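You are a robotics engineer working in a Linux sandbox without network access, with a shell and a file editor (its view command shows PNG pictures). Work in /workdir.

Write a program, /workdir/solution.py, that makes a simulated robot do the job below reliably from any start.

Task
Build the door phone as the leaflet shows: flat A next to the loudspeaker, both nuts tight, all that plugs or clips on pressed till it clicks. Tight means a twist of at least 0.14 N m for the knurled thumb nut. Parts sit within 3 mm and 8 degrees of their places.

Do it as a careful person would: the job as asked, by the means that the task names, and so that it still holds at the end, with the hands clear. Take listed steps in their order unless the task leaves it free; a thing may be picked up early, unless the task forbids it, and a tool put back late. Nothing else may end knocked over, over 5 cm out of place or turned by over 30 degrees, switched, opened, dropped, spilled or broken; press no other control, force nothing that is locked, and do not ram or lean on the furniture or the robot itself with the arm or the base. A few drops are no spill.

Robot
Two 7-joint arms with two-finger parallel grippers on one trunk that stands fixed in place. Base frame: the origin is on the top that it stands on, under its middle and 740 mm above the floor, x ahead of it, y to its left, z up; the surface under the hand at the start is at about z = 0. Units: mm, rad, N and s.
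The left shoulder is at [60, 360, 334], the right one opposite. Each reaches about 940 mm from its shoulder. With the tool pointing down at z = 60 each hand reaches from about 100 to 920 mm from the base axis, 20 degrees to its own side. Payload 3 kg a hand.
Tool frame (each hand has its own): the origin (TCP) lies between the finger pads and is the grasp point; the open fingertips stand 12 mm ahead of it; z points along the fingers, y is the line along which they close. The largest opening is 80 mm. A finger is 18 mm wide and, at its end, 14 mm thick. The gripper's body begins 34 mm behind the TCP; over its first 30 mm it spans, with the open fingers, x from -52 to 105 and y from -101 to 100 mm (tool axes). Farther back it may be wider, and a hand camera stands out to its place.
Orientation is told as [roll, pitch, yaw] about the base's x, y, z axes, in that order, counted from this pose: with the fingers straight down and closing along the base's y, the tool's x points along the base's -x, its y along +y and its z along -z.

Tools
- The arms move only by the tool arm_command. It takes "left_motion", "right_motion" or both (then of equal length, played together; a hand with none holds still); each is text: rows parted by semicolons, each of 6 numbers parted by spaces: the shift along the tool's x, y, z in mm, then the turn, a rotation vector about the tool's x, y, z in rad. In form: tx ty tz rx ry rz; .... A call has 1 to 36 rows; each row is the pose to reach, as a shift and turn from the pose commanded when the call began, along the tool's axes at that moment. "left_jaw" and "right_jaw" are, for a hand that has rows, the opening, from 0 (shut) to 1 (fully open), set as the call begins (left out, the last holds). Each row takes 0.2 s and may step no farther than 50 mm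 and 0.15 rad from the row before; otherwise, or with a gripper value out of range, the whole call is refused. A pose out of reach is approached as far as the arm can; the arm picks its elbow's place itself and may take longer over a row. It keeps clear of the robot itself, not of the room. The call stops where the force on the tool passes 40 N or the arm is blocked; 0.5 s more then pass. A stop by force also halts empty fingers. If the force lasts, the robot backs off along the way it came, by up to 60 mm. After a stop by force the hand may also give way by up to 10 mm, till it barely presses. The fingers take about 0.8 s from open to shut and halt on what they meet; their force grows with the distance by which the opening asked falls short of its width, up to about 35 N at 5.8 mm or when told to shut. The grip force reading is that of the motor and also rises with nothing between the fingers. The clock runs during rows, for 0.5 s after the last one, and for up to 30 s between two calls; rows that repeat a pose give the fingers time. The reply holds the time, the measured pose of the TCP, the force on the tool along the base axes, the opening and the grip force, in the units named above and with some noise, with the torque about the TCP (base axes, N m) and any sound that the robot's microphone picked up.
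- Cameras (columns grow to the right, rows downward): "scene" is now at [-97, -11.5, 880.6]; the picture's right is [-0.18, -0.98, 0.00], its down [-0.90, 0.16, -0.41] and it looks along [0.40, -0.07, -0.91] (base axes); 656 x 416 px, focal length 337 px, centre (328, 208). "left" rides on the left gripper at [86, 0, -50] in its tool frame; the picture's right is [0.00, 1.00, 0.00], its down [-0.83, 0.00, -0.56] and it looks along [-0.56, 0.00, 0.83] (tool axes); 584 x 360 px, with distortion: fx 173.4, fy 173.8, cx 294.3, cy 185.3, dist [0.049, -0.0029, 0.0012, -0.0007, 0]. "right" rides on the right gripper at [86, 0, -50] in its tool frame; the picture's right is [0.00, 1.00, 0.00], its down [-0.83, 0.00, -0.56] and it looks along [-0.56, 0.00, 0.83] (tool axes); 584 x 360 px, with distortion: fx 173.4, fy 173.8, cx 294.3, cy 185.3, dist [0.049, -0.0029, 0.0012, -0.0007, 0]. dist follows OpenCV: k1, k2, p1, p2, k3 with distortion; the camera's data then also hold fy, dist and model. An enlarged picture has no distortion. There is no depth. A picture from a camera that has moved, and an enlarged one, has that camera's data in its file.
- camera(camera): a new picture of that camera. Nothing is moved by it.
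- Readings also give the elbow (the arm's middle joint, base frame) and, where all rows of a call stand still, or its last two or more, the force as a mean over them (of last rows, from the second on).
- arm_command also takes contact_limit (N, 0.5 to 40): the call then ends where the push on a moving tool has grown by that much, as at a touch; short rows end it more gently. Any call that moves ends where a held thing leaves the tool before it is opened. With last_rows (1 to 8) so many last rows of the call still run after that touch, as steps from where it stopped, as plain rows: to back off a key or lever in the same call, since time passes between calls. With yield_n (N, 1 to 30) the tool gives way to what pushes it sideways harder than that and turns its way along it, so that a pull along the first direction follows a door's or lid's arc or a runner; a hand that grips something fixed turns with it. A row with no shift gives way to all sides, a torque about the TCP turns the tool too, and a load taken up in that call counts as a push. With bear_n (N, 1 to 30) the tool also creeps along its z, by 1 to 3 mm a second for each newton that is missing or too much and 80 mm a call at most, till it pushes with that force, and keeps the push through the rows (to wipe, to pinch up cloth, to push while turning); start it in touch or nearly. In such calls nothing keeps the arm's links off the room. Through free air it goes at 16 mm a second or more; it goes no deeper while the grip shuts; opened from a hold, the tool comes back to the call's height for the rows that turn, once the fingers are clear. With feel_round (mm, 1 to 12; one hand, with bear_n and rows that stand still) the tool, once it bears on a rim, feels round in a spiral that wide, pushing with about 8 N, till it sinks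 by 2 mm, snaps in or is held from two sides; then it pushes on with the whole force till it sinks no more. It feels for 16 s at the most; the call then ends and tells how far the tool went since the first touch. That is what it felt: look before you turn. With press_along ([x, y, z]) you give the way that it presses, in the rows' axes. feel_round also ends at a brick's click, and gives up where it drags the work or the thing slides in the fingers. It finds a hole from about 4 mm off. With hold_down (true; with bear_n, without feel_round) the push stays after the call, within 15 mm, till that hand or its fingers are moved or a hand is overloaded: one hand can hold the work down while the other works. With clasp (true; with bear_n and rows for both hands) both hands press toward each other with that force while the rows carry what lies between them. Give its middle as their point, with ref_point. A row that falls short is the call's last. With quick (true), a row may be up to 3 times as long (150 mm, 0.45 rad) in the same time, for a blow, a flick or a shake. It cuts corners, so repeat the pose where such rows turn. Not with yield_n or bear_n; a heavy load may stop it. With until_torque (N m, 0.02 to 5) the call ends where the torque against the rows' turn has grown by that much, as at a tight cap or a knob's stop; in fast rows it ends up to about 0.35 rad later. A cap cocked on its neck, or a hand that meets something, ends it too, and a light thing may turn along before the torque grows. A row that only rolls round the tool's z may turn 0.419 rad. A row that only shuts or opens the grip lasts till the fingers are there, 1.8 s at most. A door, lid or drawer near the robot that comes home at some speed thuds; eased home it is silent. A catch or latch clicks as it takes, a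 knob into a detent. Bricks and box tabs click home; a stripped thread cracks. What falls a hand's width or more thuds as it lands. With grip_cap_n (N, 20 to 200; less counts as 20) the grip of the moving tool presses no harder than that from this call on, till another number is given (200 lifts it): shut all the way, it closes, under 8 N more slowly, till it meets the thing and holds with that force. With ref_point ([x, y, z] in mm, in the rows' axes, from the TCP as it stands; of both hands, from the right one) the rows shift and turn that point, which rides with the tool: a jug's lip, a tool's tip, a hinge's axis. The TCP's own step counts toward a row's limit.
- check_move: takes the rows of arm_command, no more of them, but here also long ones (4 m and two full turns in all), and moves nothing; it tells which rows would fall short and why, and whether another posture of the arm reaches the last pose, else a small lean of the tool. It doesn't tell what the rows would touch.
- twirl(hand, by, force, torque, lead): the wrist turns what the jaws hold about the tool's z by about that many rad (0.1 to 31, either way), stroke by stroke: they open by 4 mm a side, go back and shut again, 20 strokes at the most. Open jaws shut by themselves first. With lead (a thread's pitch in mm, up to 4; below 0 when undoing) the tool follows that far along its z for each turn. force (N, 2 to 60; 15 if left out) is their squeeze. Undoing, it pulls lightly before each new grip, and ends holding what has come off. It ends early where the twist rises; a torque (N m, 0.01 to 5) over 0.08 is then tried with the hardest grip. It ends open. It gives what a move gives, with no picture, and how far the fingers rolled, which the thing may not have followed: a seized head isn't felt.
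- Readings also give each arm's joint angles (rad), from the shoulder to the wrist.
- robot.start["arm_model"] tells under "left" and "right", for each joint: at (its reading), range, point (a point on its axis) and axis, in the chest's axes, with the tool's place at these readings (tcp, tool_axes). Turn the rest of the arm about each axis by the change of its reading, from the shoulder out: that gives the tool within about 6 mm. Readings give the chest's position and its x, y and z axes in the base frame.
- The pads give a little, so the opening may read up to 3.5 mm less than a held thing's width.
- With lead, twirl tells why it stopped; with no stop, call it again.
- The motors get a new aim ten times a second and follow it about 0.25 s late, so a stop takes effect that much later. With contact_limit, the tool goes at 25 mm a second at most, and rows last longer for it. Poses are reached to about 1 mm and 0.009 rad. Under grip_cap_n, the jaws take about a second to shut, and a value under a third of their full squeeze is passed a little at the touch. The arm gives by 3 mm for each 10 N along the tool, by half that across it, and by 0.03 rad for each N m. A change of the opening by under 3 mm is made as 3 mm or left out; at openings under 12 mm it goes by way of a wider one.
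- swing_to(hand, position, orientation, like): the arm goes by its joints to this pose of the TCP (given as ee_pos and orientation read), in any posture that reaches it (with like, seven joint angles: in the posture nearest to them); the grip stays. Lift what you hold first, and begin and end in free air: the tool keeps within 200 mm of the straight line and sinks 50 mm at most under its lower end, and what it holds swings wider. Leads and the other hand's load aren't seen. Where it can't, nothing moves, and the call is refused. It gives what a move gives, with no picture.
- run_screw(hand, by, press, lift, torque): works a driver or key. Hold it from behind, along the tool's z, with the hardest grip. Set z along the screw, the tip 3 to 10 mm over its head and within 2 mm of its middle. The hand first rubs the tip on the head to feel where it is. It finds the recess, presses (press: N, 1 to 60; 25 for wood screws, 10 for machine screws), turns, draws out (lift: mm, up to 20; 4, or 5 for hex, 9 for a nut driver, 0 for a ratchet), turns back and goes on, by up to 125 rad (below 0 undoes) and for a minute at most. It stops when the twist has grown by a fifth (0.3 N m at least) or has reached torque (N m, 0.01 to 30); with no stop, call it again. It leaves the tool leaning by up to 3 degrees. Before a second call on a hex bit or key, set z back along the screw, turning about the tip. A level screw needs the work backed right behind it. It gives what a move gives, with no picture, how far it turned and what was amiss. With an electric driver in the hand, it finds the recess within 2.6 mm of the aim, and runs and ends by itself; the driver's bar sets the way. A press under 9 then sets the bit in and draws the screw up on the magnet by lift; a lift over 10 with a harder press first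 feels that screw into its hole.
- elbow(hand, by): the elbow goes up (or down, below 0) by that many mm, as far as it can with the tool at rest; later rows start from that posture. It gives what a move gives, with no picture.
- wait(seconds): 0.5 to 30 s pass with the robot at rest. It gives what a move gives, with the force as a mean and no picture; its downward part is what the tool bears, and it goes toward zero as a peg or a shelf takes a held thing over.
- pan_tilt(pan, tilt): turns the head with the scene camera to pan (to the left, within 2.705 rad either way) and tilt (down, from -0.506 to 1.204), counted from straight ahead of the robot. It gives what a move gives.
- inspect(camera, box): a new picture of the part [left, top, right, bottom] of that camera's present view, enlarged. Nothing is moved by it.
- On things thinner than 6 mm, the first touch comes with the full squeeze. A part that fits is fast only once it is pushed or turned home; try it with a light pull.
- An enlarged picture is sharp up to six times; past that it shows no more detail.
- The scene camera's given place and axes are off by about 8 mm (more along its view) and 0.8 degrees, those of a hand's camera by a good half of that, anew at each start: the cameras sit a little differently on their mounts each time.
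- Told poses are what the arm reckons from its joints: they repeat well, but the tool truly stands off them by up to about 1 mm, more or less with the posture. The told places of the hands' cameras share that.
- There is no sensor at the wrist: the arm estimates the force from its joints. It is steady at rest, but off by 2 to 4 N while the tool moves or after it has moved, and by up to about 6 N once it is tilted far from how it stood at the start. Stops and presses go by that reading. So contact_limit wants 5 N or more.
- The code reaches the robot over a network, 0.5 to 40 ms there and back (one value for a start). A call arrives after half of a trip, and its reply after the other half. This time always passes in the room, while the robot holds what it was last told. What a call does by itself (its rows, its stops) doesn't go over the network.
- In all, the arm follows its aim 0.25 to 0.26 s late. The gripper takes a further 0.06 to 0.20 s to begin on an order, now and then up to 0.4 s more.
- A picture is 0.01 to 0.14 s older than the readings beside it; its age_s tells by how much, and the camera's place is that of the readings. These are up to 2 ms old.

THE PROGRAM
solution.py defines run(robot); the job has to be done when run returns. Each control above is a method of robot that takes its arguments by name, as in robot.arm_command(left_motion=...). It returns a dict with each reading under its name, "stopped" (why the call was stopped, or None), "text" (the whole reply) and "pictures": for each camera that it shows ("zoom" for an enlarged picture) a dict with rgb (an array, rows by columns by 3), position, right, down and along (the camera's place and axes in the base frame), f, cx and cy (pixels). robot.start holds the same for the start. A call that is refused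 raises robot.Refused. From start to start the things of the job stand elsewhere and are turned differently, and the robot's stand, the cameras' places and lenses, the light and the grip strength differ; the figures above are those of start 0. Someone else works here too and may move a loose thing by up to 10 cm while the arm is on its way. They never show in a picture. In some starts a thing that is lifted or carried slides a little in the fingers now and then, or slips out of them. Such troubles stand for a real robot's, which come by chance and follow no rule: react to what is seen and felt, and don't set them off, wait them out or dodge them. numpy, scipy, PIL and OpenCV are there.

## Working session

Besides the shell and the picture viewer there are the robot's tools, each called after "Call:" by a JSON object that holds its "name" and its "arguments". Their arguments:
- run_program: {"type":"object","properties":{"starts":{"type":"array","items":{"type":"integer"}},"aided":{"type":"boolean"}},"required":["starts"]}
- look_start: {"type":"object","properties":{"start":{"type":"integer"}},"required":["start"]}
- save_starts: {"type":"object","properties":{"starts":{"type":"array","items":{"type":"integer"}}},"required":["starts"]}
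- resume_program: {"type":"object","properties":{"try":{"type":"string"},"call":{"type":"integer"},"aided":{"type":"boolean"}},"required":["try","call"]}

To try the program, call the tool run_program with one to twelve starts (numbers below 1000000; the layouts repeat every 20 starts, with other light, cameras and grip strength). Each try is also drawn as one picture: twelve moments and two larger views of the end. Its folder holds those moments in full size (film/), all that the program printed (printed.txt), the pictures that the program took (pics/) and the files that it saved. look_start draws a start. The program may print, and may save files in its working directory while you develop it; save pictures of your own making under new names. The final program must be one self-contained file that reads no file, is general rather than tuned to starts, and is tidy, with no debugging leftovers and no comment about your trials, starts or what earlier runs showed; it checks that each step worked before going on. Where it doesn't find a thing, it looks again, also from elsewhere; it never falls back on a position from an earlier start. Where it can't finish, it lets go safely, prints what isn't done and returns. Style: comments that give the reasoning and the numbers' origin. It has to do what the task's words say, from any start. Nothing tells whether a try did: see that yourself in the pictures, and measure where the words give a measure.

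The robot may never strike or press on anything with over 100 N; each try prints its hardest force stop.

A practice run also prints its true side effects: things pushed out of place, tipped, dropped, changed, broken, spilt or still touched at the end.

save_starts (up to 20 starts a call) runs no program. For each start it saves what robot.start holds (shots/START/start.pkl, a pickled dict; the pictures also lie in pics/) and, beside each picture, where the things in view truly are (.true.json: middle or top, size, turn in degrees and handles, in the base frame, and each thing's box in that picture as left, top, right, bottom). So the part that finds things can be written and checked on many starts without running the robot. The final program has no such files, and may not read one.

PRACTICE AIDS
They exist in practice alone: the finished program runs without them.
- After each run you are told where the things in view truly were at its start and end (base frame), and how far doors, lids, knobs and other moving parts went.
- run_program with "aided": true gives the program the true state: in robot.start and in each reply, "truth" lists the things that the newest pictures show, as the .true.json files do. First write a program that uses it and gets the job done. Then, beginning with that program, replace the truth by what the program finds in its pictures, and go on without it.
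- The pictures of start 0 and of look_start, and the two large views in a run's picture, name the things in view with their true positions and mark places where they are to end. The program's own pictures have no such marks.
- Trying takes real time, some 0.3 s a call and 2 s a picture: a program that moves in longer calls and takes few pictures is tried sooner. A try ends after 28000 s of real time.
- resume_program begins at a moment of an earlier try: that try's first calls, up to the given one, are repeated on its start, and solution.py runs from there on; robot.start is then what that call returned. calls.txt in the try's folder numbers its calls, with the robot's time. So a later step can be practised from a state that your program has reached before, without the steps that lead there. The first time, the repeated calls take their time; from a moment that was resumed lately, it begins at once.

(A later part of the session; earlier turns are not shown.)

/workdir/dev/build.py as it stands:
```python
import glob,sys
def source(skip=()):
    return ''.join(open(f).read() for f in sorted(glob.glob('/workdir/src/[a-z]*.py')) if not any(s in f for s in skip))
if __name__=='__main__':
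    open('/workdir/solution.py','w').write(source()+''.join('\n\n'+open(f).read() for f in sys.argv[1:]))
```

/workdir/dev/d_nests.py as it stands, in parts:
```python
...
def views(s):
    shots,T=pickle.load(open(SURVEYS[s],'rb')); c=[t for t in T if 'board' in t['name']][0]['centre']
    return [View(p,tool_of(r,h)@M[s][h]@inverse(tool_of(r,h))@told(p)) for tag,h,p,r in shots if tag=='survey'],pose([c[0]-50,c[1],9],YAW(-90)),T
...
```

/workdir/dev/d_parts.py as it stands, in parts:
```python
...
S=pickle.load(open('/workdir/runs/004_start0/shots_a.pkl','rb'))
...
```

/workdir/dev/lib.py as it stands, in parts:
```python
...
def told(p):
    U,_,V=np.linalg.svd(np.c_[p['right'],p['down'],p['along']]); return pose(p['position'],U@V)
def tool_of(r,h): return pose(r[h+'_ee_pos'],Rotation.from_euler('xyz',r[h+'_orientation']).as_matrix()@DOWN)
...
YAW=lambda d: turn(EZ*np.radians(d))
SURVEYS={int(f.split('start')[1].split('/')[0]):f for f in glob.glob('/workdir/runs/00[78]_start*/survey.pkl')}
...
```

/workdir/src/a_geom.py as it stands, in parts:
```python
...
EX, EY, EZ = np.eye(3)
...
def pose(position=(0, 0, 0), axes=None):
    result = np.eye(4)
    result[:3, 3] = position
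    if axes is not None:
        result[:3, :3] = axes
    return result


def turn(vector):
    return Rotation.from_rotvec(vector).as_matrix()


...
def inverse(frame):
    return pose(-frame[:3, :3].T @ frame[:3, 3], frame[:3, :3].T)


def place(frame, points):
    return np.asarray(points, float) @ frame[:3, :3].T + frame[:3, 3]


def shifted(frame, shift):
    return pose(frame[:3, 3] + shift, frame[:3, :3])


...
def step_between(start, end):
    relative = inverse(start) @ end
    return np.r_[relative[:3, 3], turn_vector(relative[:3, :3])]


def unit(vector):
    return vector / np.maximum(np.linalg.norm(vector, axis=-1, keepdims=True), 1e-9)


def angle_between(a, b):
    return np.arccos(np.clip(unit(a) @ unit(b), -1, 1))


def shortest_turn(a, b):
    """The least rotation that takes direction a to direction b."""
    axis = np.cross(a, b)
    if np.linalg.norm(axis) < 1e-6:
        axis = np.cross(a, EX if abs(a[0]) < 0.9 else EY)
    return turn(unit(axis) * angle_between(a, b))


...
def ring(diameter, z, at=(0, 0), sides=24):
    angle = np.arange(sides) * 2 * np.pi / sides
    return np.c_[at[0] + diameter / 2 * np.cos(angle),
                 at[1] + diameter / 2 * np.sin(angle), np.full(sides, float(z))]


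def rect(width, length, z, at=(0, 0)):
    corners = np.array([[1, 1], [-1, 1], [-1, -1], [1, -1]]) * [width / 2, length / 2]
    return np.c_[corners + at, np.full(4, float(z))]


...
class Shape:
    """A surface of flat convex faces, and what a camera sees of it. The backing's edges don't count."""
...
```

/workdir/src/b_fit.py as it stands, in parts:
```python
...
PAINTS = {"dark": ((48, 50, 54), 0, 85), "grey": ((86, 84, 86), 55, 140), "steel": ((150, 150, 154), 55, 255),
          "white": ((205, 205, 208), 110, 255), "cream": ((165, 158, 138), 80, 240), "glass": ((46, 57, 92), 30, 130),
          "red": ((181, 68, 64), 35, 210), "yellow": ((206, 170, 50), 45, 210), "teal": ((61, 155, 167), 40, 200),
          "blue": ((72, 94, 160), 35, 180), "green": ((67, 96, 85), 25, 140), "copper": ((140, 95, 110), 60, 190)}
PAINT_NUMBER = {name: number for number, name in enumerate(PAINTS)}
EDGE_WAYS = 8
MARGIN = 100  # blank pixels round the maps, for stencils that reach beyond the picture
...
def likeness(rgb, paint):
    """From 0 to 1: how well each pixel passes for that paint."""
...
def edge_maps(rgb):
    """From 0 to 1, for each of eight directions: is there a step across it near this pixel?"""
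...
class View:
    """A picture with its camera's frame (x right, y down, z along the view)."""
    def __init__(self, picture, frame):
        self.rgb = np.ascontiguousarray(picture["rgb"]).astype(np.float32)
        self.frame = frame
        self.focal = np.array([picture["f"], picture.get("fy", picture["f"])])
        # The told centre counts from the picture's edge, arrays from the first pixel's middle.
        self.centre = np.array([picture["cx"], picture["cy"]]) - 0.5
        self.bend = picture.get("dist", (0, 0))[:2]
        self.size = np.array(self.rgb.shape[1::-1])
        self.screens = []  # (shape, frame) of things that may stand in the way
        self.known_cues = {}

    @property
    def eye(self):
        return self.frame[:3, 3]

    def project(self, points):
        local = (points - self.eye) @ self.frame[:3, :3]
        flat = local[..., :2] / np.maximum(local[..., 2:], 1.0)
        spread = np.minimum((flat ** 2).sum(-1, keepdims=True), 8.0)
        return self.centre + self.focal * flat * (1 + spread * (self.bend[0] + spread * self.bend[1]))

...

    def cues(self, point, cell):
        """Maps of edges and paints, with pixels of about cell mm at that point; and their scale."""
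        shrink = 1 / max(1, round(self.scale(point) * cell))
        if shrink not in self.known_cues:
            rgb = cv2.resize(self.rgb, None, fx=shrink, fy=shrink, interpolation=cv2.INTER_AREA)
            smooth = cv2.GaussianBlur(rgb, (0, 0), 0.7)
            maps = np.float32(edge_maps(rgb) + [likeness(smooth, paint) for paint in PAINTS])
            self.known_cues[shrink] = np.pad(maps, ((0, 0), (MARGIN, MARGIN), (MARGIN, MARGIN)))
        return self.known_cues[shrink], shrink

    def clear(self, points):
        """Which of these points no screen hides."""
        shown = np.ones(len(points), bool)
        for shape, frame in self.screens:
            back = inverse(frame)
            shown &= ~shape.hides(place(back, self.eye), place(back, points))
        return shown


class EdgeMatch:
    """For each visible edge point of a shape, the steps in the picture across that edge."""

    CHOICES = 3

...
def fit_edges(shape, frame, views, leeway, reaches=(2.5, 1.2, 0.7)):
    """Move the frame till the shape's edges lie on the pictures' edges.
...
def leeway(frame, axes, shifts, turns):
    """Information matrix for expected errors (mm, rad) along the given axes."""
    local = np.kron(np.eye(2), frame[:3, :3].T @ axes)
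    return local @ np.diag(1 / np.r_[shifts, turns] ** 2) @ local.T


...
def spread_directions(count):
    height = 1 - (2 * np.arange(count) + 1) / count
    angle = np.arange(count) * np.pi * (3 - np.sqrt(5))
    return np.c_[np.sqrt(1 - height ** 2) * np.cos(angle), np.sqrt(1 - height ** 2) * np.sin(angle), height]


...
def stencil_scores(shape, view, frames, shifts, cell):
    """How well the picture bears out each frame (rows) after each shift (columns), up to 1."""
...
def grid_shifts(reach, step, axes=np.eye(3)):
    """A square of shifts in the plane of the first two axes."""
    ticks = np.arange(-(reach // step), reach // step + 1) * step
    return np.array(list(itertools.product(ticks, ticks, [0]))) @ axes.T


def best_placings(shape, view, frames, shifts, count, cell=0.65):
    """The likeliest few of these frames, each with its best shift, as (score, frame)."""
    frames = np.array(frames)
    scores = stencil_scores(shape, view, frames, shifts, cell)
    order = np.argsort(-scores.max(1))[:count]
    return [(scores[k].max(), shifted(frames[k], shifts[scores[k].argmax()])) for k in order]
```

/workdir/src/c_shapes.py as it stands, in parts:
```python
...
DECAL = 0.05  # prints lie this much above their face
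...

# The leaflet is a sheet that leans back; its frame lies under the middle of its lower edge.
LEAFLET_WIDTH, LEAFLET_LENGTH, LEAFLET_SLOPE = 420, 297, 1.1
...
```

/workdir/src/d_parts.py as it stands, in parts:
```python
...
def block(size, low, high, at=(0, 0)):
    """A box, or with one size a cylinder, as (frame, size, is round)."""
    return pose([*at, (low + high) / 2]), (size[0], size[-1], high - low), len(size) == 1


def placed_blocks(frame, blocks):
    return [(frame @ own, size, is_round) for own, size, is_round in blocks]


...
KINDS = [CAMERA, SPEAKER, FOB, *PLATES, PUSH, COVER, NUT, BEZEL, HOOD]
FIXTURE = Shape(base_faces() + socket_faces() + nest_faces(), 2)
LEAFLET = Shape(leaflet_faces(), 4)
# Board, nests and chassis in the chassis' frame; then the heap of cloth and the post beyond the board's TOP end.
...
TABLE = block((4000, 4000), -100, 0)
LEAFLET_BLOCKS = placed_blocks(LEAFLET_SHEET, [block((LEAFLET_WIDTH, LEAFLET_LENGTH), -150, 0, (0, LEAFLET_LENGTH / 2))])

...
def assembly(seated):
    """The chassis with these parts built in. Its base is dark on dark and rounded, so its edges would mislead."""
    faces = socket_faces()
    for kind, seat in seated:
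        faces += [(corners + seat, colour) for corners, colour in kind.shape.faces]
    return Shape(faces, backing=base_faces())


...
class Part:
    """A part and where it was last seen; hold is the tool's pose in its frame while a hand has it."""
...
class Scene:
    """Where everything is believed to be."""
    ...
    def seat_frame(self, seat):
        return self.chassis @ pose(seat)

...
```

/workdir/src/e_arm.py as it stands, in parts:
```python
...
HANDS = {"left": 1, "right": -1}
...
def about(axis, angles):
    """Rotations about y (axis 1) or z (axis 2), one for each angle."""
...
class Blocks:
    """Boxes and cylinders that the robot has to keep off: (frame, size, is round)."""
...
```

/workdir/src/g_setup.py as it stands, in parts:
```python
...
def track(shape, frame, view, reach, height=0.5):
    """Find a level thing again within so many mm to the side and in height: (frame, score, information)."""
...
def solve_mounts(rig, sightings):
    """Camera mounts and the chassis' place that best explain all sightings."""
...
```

View /workdir/v/a.png

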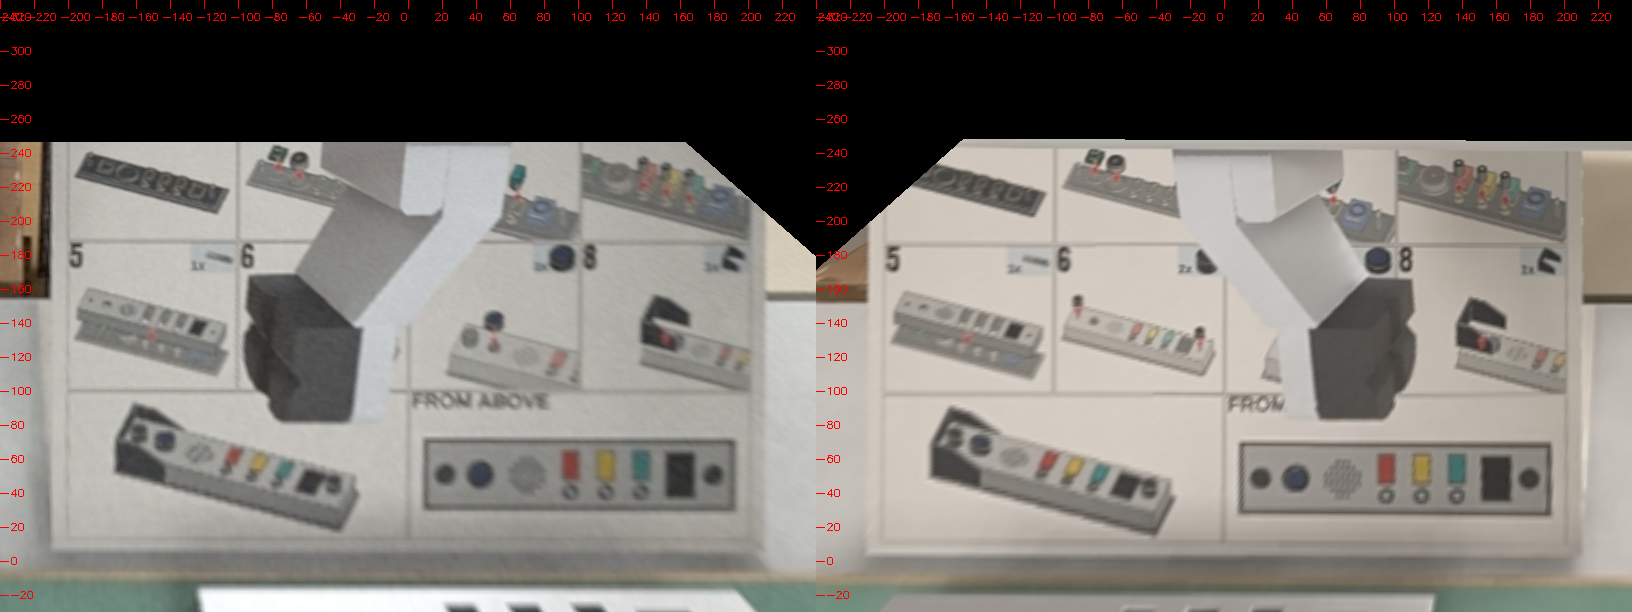

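```bash
cd /workdir && python3 - <<'E'
s=open('src/c_shapes.py').read()
s=s[:s.index("# The leaflet is a sheet")]+'''# The leaflet is a sheet that leans back at 60 degrees; its frame lies on the table, in the sheet's plane.
LEAFLET_SIZE, LEAFLET_SHEET = (420, 300), pose(axes=turn(EX * np.pi / 3))


def leaflet_faces():
    """The sheet, and the boldest patches in its drawing of the finished phone."""
    faces = [(rect(*LEAFLET_SIZE, 0, (0, 155)), "white"), (rect(182, 42, DECAL, (100, 50)), "grey"),
             (rect(18, 27, 2 * DECAL, (160, 50)), "dark"), (ring(16, 2 * DECAL, (42, 50)), "glass")]
    faces += [(rect(10, 18, 2 * DECAL, (x, 55.5)), colour) for x, colour in ((95, "red"), (116, "yellow"), (136, "teal"))]
    return [(place(LEAFLET_SHEET, corners), colour) for corners, colour in faces]


# The strokes of the word FLAT on a name plate, in mm along and across the line of text.
LETTERING = np.array([[-9.9, -2, -9.9, 2], [-9.9, 1.85, -7.3, 1.85], [-9.9, -0.15, -7.4, -0.15],
                      [-6, -2, -6, 2], [-6, -1.85, -3.4, -1.85],
                      [-2.5, -2, -0.85, 2], [-0.85, 2, 0.8, -2], [-1.9, -0.75, 0.2, -0.75],
                      [1.4, 1.85, 4.6, 1.85], [3, -2, 3, 2]])
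'''
open('src/c_shapes.py','w').write(s)
s=open('src/d_parts.py').read()
s=s.replace("[block((LEAFLET_WIDTH, LEAFLET_LENGTH), -150, 0, (0, LEAFLET_LENGTH / 2))]","[block(LEAFLET_SIZE, -150, 0, (0, 155))]").replace("Shape(leaflet_faces(), 4)","Shape(leaflet_faces(), 2)")
open('src/d_parts.py','w').write(s)

s=open('src/b_fit.py').read()
old=s[s.index("    def cues("):s.index("    def clear(")]
s=s.replace(old,'''    def cues(self, point, cell):
        """Maps of edges and paints, with pixels of about cell mm at that point; and their scale."""
        shrink = 1 / max(1, round(self.scale(point) * cell))
        if shrink not in self.known_cues:
            rgb = cv2.resize(self.rgb, None, fx=shrink, fy=shrink, interpolation=cv2.INTER_AREA)
            smooth = cv2.GaussianBlur(rgb, (0, 0), 0.7)
            maps = np.float32(edge_maps(rgb) + [likeness(smooth, paint) for paint in PAINTS])
            maps *= cv2.resize(self.unexplained, rgb.shape[1::-1], interpolation=cv2.INTER_AREA)
            self.known_cues[shrink] = np.pad(maps, ((0, 0), (MARGIN, MARGIN), (MARGIN, MARGIN)))
        return self.known_cues[shrink], shrink

    def explain(self, things):
        """Blank out these (shape, frame) and no others, so that a search doesn't take them for something else."""
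        covered = np.zeros(self.rgb.shape[:2], np.uint8)
        for shape, frame in things:
            triangles = place(frame, shape.triangles)
            ahead = ((triangles - self.eye) @ self.frame[:3, 2] > 10).all(1)
            for corners in np.round(self.project(triangles[ahead])).astype(np.int32):
                cv2.fillConvexPoly(covered, corners, 1)
        self.unexplained = 1 - np.float32(cv2.dilate(covered, np.ones((5, 5))))
        self.known_cues = {}

''')
s=s.replace("        self.known_cues = {}\n\n    @property","        self.explain([])\n\n    @property")
open('src/b_fit.py','w').write(s)
E
cat > src/h_find.py <<'E'


# ---------------------------------------------------------------------------
# Finding the parts
# ---------------------------------------------------------------------------


def grounded(kind, axes):
    """The frame of a part with these axes that stands on z = 0 with its middle over the origin."""
    return pose(np.r_[-axes[:2] @ kind.shape.middle, -(kind.shape.corners @ axes[2]).min()], axes)


@functools.lru_cache(maxsize=None)
def attitudes(kind, leaning):
    """The ways in which a part can lie on a level top, or lean on something."""
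    ups = np.array(kind.rests)
    if leaning and kind.symmetry == 0:
        ups = about(1, np.linspace(0, np.pi, 13)) @ EZ
    elif leaning:
        ups = spread_directions(130)
        ups = ups[(ups[:, 1] >= 0) | (kind.symmetry == 1)]
    # Steps in yaw move the part's rim by about 5 mm.
    turns = 24 if leaning else max(36, int(kind.shape.radius * 1.2))
    frames = []
    for up in ups:
        count = turns if abs(up[2]) < 0.99 else turns // kind.symmetry if kind.symmetry else 1
        frames += [grounded(kind, turn(EZ * 2 * np.pi * k / turns) @ shortest_turn(up, EZ)) for k in range(count)]
    return np.array(frames)


def lowest(kind, frame):
    return place(frame, kind.shape.corners)[:, 2].min()


def judged(kind, frame, views, slack):
    """The part fitted to the pictures from that first guess, scored by its edges and its paints."""
    frame, found, _ = fit_edges(kind.shape, frame, views, slack, (2.0, 1.2, 0.7))
    painted = stencil_scores(kind.shape, views[0], frame[None], grid_shifts(1, 0.5), 0.65).max()
    return Part(kind, frame, (found + painted) / 2, views)


def settled(scene, kind, frame, views):
    """The part fitted freely, or, if that does about as well, as lying flat on the board or the table."""
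    free = judged(kind, frame, views, leeway(frame, np.eye(3), [4, 4, 4], [0.15] * 3))
    axes, options = free.frame[:3, :3], []
    rests = [*kind.rests] + [rest * [-1, -1, 1] for rest in kind.rests if kind.symmetry == 2]
    if kind.symmetry == 0:
        rests = [rest if rest[2] else unit(axes[2] * [1, 1, 0]) for rest in rests]
    up = max(rests, key=lambda rest: rest @ axes[2])
    if angle_between(up, axes[2]) < 0.3:
        flat = grounded(kind, shortest_turn(axes @ up, EZ) @ axes)
        around = free.middle + grid_shifts(12, 12)
        for level in {scene.level(point) for point in around}:
            # The part slides along the line of sight to that level, so its picture stays the same.
            sight = free.middle - views[0].eye
            height = level + place(flat, kind.shape.middle)[2]
            middle = free.middle + sight * (height - free.middle[2]) / sight[2]
            start = shifted(flat, [*middle[:2], level])
            options.append(judged(kind, start, views, leeway(start, np.eye(3), [3, 3, 0.1], [0.001, 0.001, 0.1])))
    return max(options + [free], key=lambda part: part.score - 0.04 * (part is free))


def showing(views, point, margin):
    """The views that show the point well inside their border, the most central first."""
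    def room(view):
        pixel = view.project(point)
        return np.min([pixel, view.size - pixel]) / view.scale(point)
    return sorted((view for view in views if room(view) > margin), key=room, reverse=True)


def paint_area(view, paint, point, radius):
    """Square millimetres of that paint near the point that nothing known explains."""
    maps, shrink = view.cues(point, 0.65)
    scale = view.scale(point) * shrink
    (left, top), reach = (view.project(point) * shrink).astype(int) + MARGIN, int(radius * scale)
    patch = maps[EDGE_WAYS + PAINT_NUMBER[paint], max(top - reach, 0):top + reach, max(left - reach, 0):left + reach]
    return cv2.erode(np.uint8(patch > 0.6), np.ones((3, 3))).sum() / scale ** 2


def sightings_of(scene, kind, views, spots, pitch, leaning):
    """The likeliest places of that kind of part round these spots, each fitted."""
    radius, guesses = kind.shape.radius, []
    step = 2.5 if leaning or radius > 40 else 1.5
    for spot in spots:
        middle = spot + 12 * EZ
        for view in showing(views, middle, -pitch / 2)[:1]:
            if paint_area(view, kind.paint, middle, pitch / 2 + (0 if leaning else 0.6 * radius)) > 8:
                frames = attitudes(kind, leaning) + pose(spot) - np.eye(4)
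                shifts = grid_shifts(pitch / 2 + 1, step)
                guesses += best_placings(kind.shape, view, frames, shifts, 3, cell=step / 2.3)
    parts, tried = [], []
    for score, frame in sorted(guesses, key=lambda guess: -guess[0]):
        middle = place(frame, kind.shape.middle)
        repeats = sum(np.linalg.norm(middle - other) < 12 for other in tried)
        seen_in = showing(views, middle, 0)[:2]
        if score > 0.28 and seen_in and repeats < 3 and len(tried) < 3 * (len(kind.seats) + 2):
            tried.append(middle)
            parts.append(settled(scene, kind, frame, seen_in))
    return parts


def overlap(one, other):
    """Do two parts claim the same space?"""
    def inside(part, host):
        points = place(part.frame, part.kind.shape.points[::5])
        gaps = Blocks(placed_blocks(host.frame, host.kind.blocks)).gaps(np.c_[points, np.zeros(len(points))])
        return (gaps.min(1) < 1).mean()
    return max(inside(one, other), inside(other, one)) > 0.15


def search(scene, views, wanted, centre, reach, known=()):
    """Look for parts of the wanted kinds, within reach (x, y) of a place, apart from the known ones."""
    pitch = 36
    spots = centre + grid_shifts(max(reach), pitch)
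    spots = [np.r_[spot[:2], scene.level(spot)] for spot in spots if (np.abs(spot - centre)[:2] <= reach).all()]
    fixed = [(FIXTURE, scene.chassis), (LEAFLET, scene.leaflet)]
    fixed += [(kind.shape, scene.seat_frame(seat)) for kind, seat in scene.seated]
    found, wanted, doubtful = [], list(wanted), []
    for leaning in (False, True):
        for view in views:
            view.explain(fixed + view.screens + [(part.kind.shape, part.frame) for part in [*known, *found]])
        for kind in dict.fromkeys(wanted):
            doubtful += sightings_of(scene, kind, views, spots, pitch, leaning)
        # A poor match of a part lying flat may be a good one of that part leaning.
        for part in sorted(doubtful, key=lambda part: -part.score):
            if (part.score > (0.42 if leaning else 0.6) and part.kind in wanted
                    and not any(overlap(part, other) for other in [*known, *found])):
                found.append(part)
                wanted.remove(part.kind)
    search.doubtful = doubtful
    return found
E
cat > dev/prep.py <<'E'
# calibrated survey sets from the old runs
from lib import *
class R: pass
st=pickle.load(open('/workdir/shots/0/start.pkl','rb')); TM={h:inverse(tool_of(st,h))@told(st['pictures'][h]) for h in HANDS}
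for s in map(int,sys.argv[1:]):
    shots,T=pickle.load(open(SURVEYS[s],'rb')); c=[t for t in T if 'board' in t['name']][0]['centre']; L=[t for t in T if 'leaflet' in t['name']][0]
    rig=R(); rig.scene=Scene(); F0=rig.scene.chassis=pose([c[0]-50,c[1],9],YAW(-90)); rig.told_mounts=TM; rig.corrections={h:np.eye(4) for h in HANDS}; S=[]
    for tag,h,p,r in shots:
        if tag=='cal':
            Tl=tool_of(r,h); F,sc,info=track(assembly(()),F0,View(p,told(p)),12,8)
            doubt=np.linalg.inv(info+1e-3*np.eye(6))+np.diag([0.4]*3+[0.002]*3)**2
            if sc>.5: S.append((h,Tl,inverse(Tl)@F,np.linalg.cholesky(np.linalg.inv(doubt)).T))
    r=solve_mounts(rig,S); print(s,len(S),'%.1f'%r.cost,step_between(F0,rig.scene.chassis)*[1,1,1,1e3,1e3,1e3])
    V=[(p,tool_of(r,h)@rig.corrections[h]@inverse(tool_of(r,h))@told(p)) for tag,h,p,r in shots if tag=='survey']
    pickle.dump(dict(views=V,chassis=rig.scene.chassis,leaflet=pose([L['centre'][0]-100,L['centre'][1],0],YAW(L['yaw'])),truth=T),open(f'/workdir/dev/set{s}.pkl','wb'))
E
cat > dev/t_find.py <<'E'
from lib import *
def truth_name(k): return {'name plate A':'red','name plate B':'yellow','name plate C':'teal'}.get(k.name,k.name)
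for s in sys.argv[1:]:
    D=pickle.load(open(f'/workdir/dev/set{s}.pkl','rb')); sc=Scene(); sc.chassis,sc.leaflet=D['chassis'],D['leaflet']; T=D['truth']; t0=time.time()
    V=[View(*v) for v in D['views']]; wanted=[k for k in KINDS for _ in k.seats]
    F=search(sc,V,wanted,place(sc.chassis,[0,23,0]),(200,510)); o=[]
    def err(p):
        c=[t for t in T if truth_name(p.kind) in t['name']]
        t=min(c,key=lambda t:np.linalg.norm(p.middle-t['centre'])); return np.linalg.norm(p.middle-t['centre']),t
    for k in KINDS:
        for p in F:
            if p.kind is k:
                d,t=err(p); tilt=np.degrees(np.arccos(np.clip(p.frame[2,2],-1,1)))
                o.append('%s %.2f'%(k.name.split()[-1][:4],p.score)+('(d%.0f)'%d if d>2.5 else '')+('(t%d/%d)'%(tilt,t['tilt']) if abs(tilt-t['tilt'])>4 else ''))
        if sum(p.kind is k for p in F)<len(k.seats): o.append('MISSING-'+k.name.split()[-1]+str([round(float(p.score),2) for p in search.doubtful if p.kind is k and err(p)[0]<12][-3:]))
    false=sorted([(round(float(p.score),2),p.kind.name.split()[-1]) for p in search.doubtful if err(p)[0]>15],reverse=True)[:3]
    print(s,'%.0fs'%(time.time()-t0),' '.join(o),'| false',false,flush=True)
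    pickle.dump([(KINDS.index(p.kind),p.frame) for p in F],open(f'/workdir/dev/found{s}.pkl','wb'))
E
cd dev; export OPENBLAS_NUM_THREADS=1; (python3 prep.py 0 1 2 3 5 8 & python3 prep.py 10 12 13 16 17; wait); (python3 t_find.py 0 2 3 5 8 >/tmp/a.txt & python3 t_find.py 1 10 12 13 16 17 > /tmp/b.txt; wait; cat /tmp/a.txt /tmp/b.txt)
```

```text
10 6 5.8 [-0.82 -0.14 -0.04 -0.02  0.66  6.95]
12 6 6.6 [ 0.33  0.07  0.01 -0.1   0.46 -1.34]
13 6 9.6 [ 0.36  0.11 -0.05 -0.18 -0.21 -0.24]
16 6 7.9 [ 0.71  0.29 -0.02 -0.01 -1.05  2.83]
17 6 8.2 [0.1  0.44 0.04 0.06 0.25 2.37]
0 6 7.8 [-0.02  0.2  -0.04  0.   -0.02  2.09]
1 6 5.2 [-0.12 -0.21 -0.06 -0.   -0.12  5.15]
2 6 10.9 [ 0.12 -0.05 -0.01  0.03 -0.03 -2.35]
3 6 5.5 [-0.09  0.46 -0.02  0.07  0.13 -5.63]
5 6 6.6 [ 0.13 -0.65  0.01 -0.22 -0.14  1.71]
8 6 8.3 [ 0.47  0.15 -0.02  0.02 -0.4   5.42]
0 42s modu 0.65 loud 0.88(t177/0) read 0.75(d4) A 0.77 B 0.82(d10) C 0.72(d4) push 0.64 push 0.59 push 0.54 cove 0.59(d293)(t165/0) nut 0.73 nut 0.72 beze 0.78 hood 0.59 | false [(0.59, 'cover'), (0.43, 'hood'), (0.43, 'hood')]
2 26s modu 0.64 loud 0.92(t176/0) read 0.80(d11) A 0.74 B 0.90(d10) MISSING-C[] push 0.69(d10) push 0.66 push 0.61(d5)(t96/90) cove 0.62(d317)(t166/0) nut 0.78 nut 0.73 beze 0.83 hood 0.62 | false [(0.62, 'cover'), (0.62, 'cover'), (0.59, 'cover')]
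3 42s modu 0.66(d6) loud 0.78 MISSING-reader[0.16, 0.23, 0.36] A 0.80 B 0.84 C 0.81 push 0.63 push 0.63 push 0.53(d6)(t44/90) cove 0.64(d298)(t160/0) nut 0.77 nut 0.71 beze 0.82 hood 0.59 | false [(0.64, 'cover'), (0.61, 'cover'), (0.57, 'cover')]
5 52s modu 0.72(d6) loud 0.93(t5/0) read 0.59 A 0.81 B 0.91(d3) C 0.76 push 0.69 push 0.65 push 0.55 cove 0.71(d285)(t159/0) nut 0.80 nut 0.75 beze 0.73 hood 0.60 | false [(0.71, 'cover'), (0.68, 'cover'), (0.64, 'cover')]
8 22s modu 0.71(d5) loud 0.89(t178/0) read 0.75(d10) A 0.79 B 0.71(d5) C 0.74 push 0.66 push 0.56(d8)(t16/90) MISSING-push[0.49, 0.54, 0.56] cove 0.62(d35)(t140/0) nut 0.73 nut 0.70 beze 0.79(d4)(t177/0) hood 0.58(d3) | false [(0.62, 'cover'), (0.55, 'hood'), (0.51, 'cover')]
1 37s modu 0.71 loud 0.86(d3)(t6/0) read 0.79(d5) A 0.79 B 0.79 C 0.81(d3) push 0.61 push 0.59 push 0.55 cove 0.69(d299)(t159/0) nut 0.77 nut 0.71 beze 0.80 hood 0.49(d384)(t92/10) | false [(0.69, 'cover'), (0.5, 'nut'), (0.49, 'nut')]
10 34s modu 0.63(d3) loud 0.93(t5/0) read 0.78(d8) A 0.80(d3) B 0.85 C 0.65(d3)(t179/2) push 0.54(d4)(t100/90) push 0.48(d8)(t123/90) push 0.42(d115) MISSING-cover[0.38, 0.27, 0.39] nut 0.79 nut 0.75 beze 0.69 hood 0.63 | false [(0.53, 'B'), (0.45, 'module'), (0.43, 'nut')]
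12 58s modu 0.68(d6) loud 0.91(t173/0) read 0.72(d8) A 0.71 B 0.93 C 0.44(d246)(t138/0) push 0.75 push 0.57 push 0.53 cove 0.54 nut 0.75 nut 0.71 beze 0.79(d7) hood 0.58 | false [(0.67, 'bezel'), (0.64, 'bezel'), (0.57, 'bezel')]
13 29s modu 0.63(d8) loud 0.91(t176/0) MISSING-reader[] A 0.71 B 0.87 C 0.74(d4) push 0.60 push 0.60 push 0.58 cove 0.71(d44)(t163/0) nut 0.81 nut 0.75 beze 0.79 hood 0.60 | false [(0.71, 'cover'), (0.66, 'cover'), (0.65, 'cover')]
16 47s modu 0.52(d11) loud 0.92(d3)(t5/0) read 0.63(d16)(t73/0) A 0.87 B 0.70(d3) C 0.67(d5) push 0.59 push 0.57 push 0.55 cove 0.48(d359)(t162/0) nut 0.70 nut 0.70 beze 0.80 hood 0.51(d333)(t78/0) | false [(0.63, 'reader'), (0.6, 'B'), (0.59, 'B')]
17 24s modu 0.71(d4) loud 0.92(t176/0) read 0.47(d3) A 0.78 B 0.89 C 0.82 push 0.66 push 0.59 push 0.55(d12) cove 0.67(d274)(t160/0) nut 0.81 nut 0.72 beze 0.75 hood 0.71 | false [(0.67, 'cover'), (0.65, 'cover'), (0.62, 'cover')]
```

```bash
cd /workdir && ls -la . src dev && wc -l src/*.py
```

```text
.:
total 108
drwxr-xr-x  9 agent agent  4096 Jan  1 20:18 .
drwxr-xr-x 22 root  root   4096 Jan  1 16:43 ..
-rw-r--r--  1 agent agent    49 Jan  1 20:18 .gitignore
drwxr-xr-x  3 agent agent  4096 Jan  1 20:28 dev
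drwxr-xr-x  2 agent agent  4096 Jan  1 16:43 pics
drwxr-xr-x 33 agent agent  4096 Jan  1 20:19 runs
drwxr-xr-x 22 agent agent  4096 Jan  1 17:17 shots
-rw-r--r--  1 agent agent 59268 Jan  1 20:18 solution.py
drwxr-xr-x  2 agent agent  4096 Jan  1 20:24 src
drwxr-xr-x  3 agent agent  4096 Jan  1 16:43 start0
drwxr-xr-x  2 agent agent  4096 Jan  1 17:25 v

dev:
total 54372
drwxr-xr-x 3 agent agent    4096 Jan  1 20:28 .
drwxr-xr-x 9 agent agent    4096 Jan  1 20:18 ..
drwxr-xr-x 2 agent agent    4096 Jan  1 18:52 __pycache__
-rw-r--r-- 1 agent agent    3983 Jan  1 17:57 base0.py
-rw-r--r-- 1 agent agent     289 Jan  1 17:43 build.py
-rw-r--r-- 1 agent agent   24639 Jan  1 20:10 cols.pkl
-rw-r--r-- 1 agent agent    1787 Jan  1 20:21 d_ch2.py
-rw-r--r-- 1 agent agent    1951 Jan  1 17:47 d_chassis.py
-rw-r--r-- 1 agent agent    2185 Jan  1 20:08 d_cover.py
-rw-r--r-- 1 agent agent     962 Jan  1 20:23 d_leaf.py
-rw-r--r-- 1 agent agent    1922 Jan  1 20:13 d_nests.py
-rw-r--r-- 1 agent agent    2804 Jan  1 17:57 d_parts.py
-rw-r--r-- 1 agent agent    1713 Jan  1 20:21 dims.py
-rw-r--r-- 1 agent agent    2418 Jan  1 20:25 found0.pkl
-rw-r--r-- 1 agent agent    2418 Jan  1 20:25 found1.pkl
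-rw-r--r-- 1 agent agent    2254 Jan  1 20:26 found10.pkl
-rw-r--r-- 1 agent agent    2418 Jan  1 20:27 found12.pkl
-rw-r--r-- 1 agent agent    2254 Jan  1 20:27 found13.pkl
-rw-r--r-- 1 agent agent    2418 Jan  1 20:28 found16.pkl
-rw-r--r-- 1 agent agent    2418 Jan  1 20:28 found17.pkl
-rw-r--r-- 1 agent agent    2254 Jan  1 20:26 found2.pkl
-rw-r--r-- 1 agent agent    2254 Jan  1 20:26 found3.pkl
-rw-r--r-- 1 agent agent    2418 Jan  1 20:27 found5.pkl
-rw-r--r-- 1 agent agent    2254 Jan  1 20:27 found8.pkl
-rw-r--r-- 1 agent agent    2389 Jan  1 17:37 kin.py
-rw-r--r-- 1 agent agent    1063 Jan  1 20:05 layouts.py
-rw-r--r-- 1 agent agent    1338 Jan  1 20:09 lib.py
-rw-r--r-- 1 agent agent    1293 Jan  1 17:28 mont.py
-rw-r--r-- 1 agent agent    5553 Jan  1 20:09 mounts.pkl
-rw-r--r-- 1 agent agent    1247 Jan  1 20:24 prep.py
-rw-r--r-- 1 agent agent     652 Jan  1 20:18 rec.py
-rw-r--r-- 1 agent agent    1417 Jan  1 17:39 rect.py
-rw-r--r-- 1 agent agent 5039458 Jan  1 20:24 set0.pkl
-rw-r--r-- 1 agent agent 5039270 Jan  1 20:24 set1.pkl
-rw-r--r-- 1 agent agent 5039452 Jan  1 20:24 set10.pkl
-rw-r--r-- 1 agent agent 5039433 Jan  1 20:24 set12.pkl
-rw-r--r-- 1 agent agent 5039270 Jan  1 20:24 set13.pkl
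-rw-r--r-- 1 agent agent 5039439 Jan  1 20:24 set16.pkl
-rw-r--r-- 1 agent agent 5039439 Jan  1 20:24 set17.pkl
-rw-r--r-- 1 agent agent 5039439 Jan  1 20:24 set2.pkl
-rw-r--r-- 1 agent agent 5039439 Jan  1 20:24 set3.pkl
-rw-r--r-- 1 agent agent 5039270 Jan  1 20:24 set5.pkl
-rw-r--r-- 1 agent agent 5039439 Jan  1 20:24 set8.pkl
-rw-r--r-- 1 agent agent    1482 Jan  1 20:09 t_cal.py
-rw-r--r-- 1 agent agent    1282 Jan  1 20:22 t_cal2.py
-rw-r--r-- 1 agent agent    2308 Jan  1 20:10 t_col.py
-rw-r--r-- 1 agent agent    1448 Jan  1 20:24 t_find.py
-rw-r--r-- 1 agent agent     552 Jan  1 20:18 t_scene.py
-rw-r--r-- 1 agent agent    2161 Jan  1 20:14 t_search.py
-rw-r--r-- 1 agent agent    1236 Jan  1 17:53 x1.py
-rw-r--r-- 1 agent agent     646 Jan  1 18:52 x2.py
-rw-r--r-- 1 agent agent    1522 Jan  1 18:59 x3.py
-rw-r--r-- 1 agent agent    1231 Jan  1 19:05 x4.py
-rw-r--r-- 1 agent agent     635 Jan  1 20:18 x_data.py
-rw-r--r-- 1 agent agent    1730 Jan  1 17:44 x_survey.py
-rw-r--r-- 1 agent agent    3239 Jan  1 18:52 xb.py

src:
total 88
drwxr-xr-x 2 agent agent  4096 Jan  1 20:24 .
drwxr-xr-x 9 agent agent  4096 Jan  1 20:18 ..
-rw-r--r-- 1 agent agent  7040 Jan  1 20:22 a_geom.py
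-rw-r--r-- 1 agent agent 15814 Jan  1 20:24 b_fit.py
-rw-r--r-- 1 agent agent  5950 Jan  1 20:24 c_shapes.py
-rw-r--r-- 1 agent agent  6524 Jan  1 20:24 d_parts.py
-rw-r--r-- 1 agent agent  9712 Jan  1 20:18 e_arm.py
-rw-r--r-- 1 agent agent  9312 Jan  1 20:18 f_rig.py
-rw-r--r-- 1 agent agent  5792 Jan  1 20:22 g_setup.py
-rw-r--r-- 1 agent agent  6634 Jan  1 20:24 h_find.py
  180 src/a_geom.py
  303 src/b_fit.py
  128 src/c_shapes.py
  148 src/d_parts.py
  200 src/e_arm.py
  202 src/f_rig.py
  110 src/g_setup.py
  131 src/h_find.py
 1402 total
```

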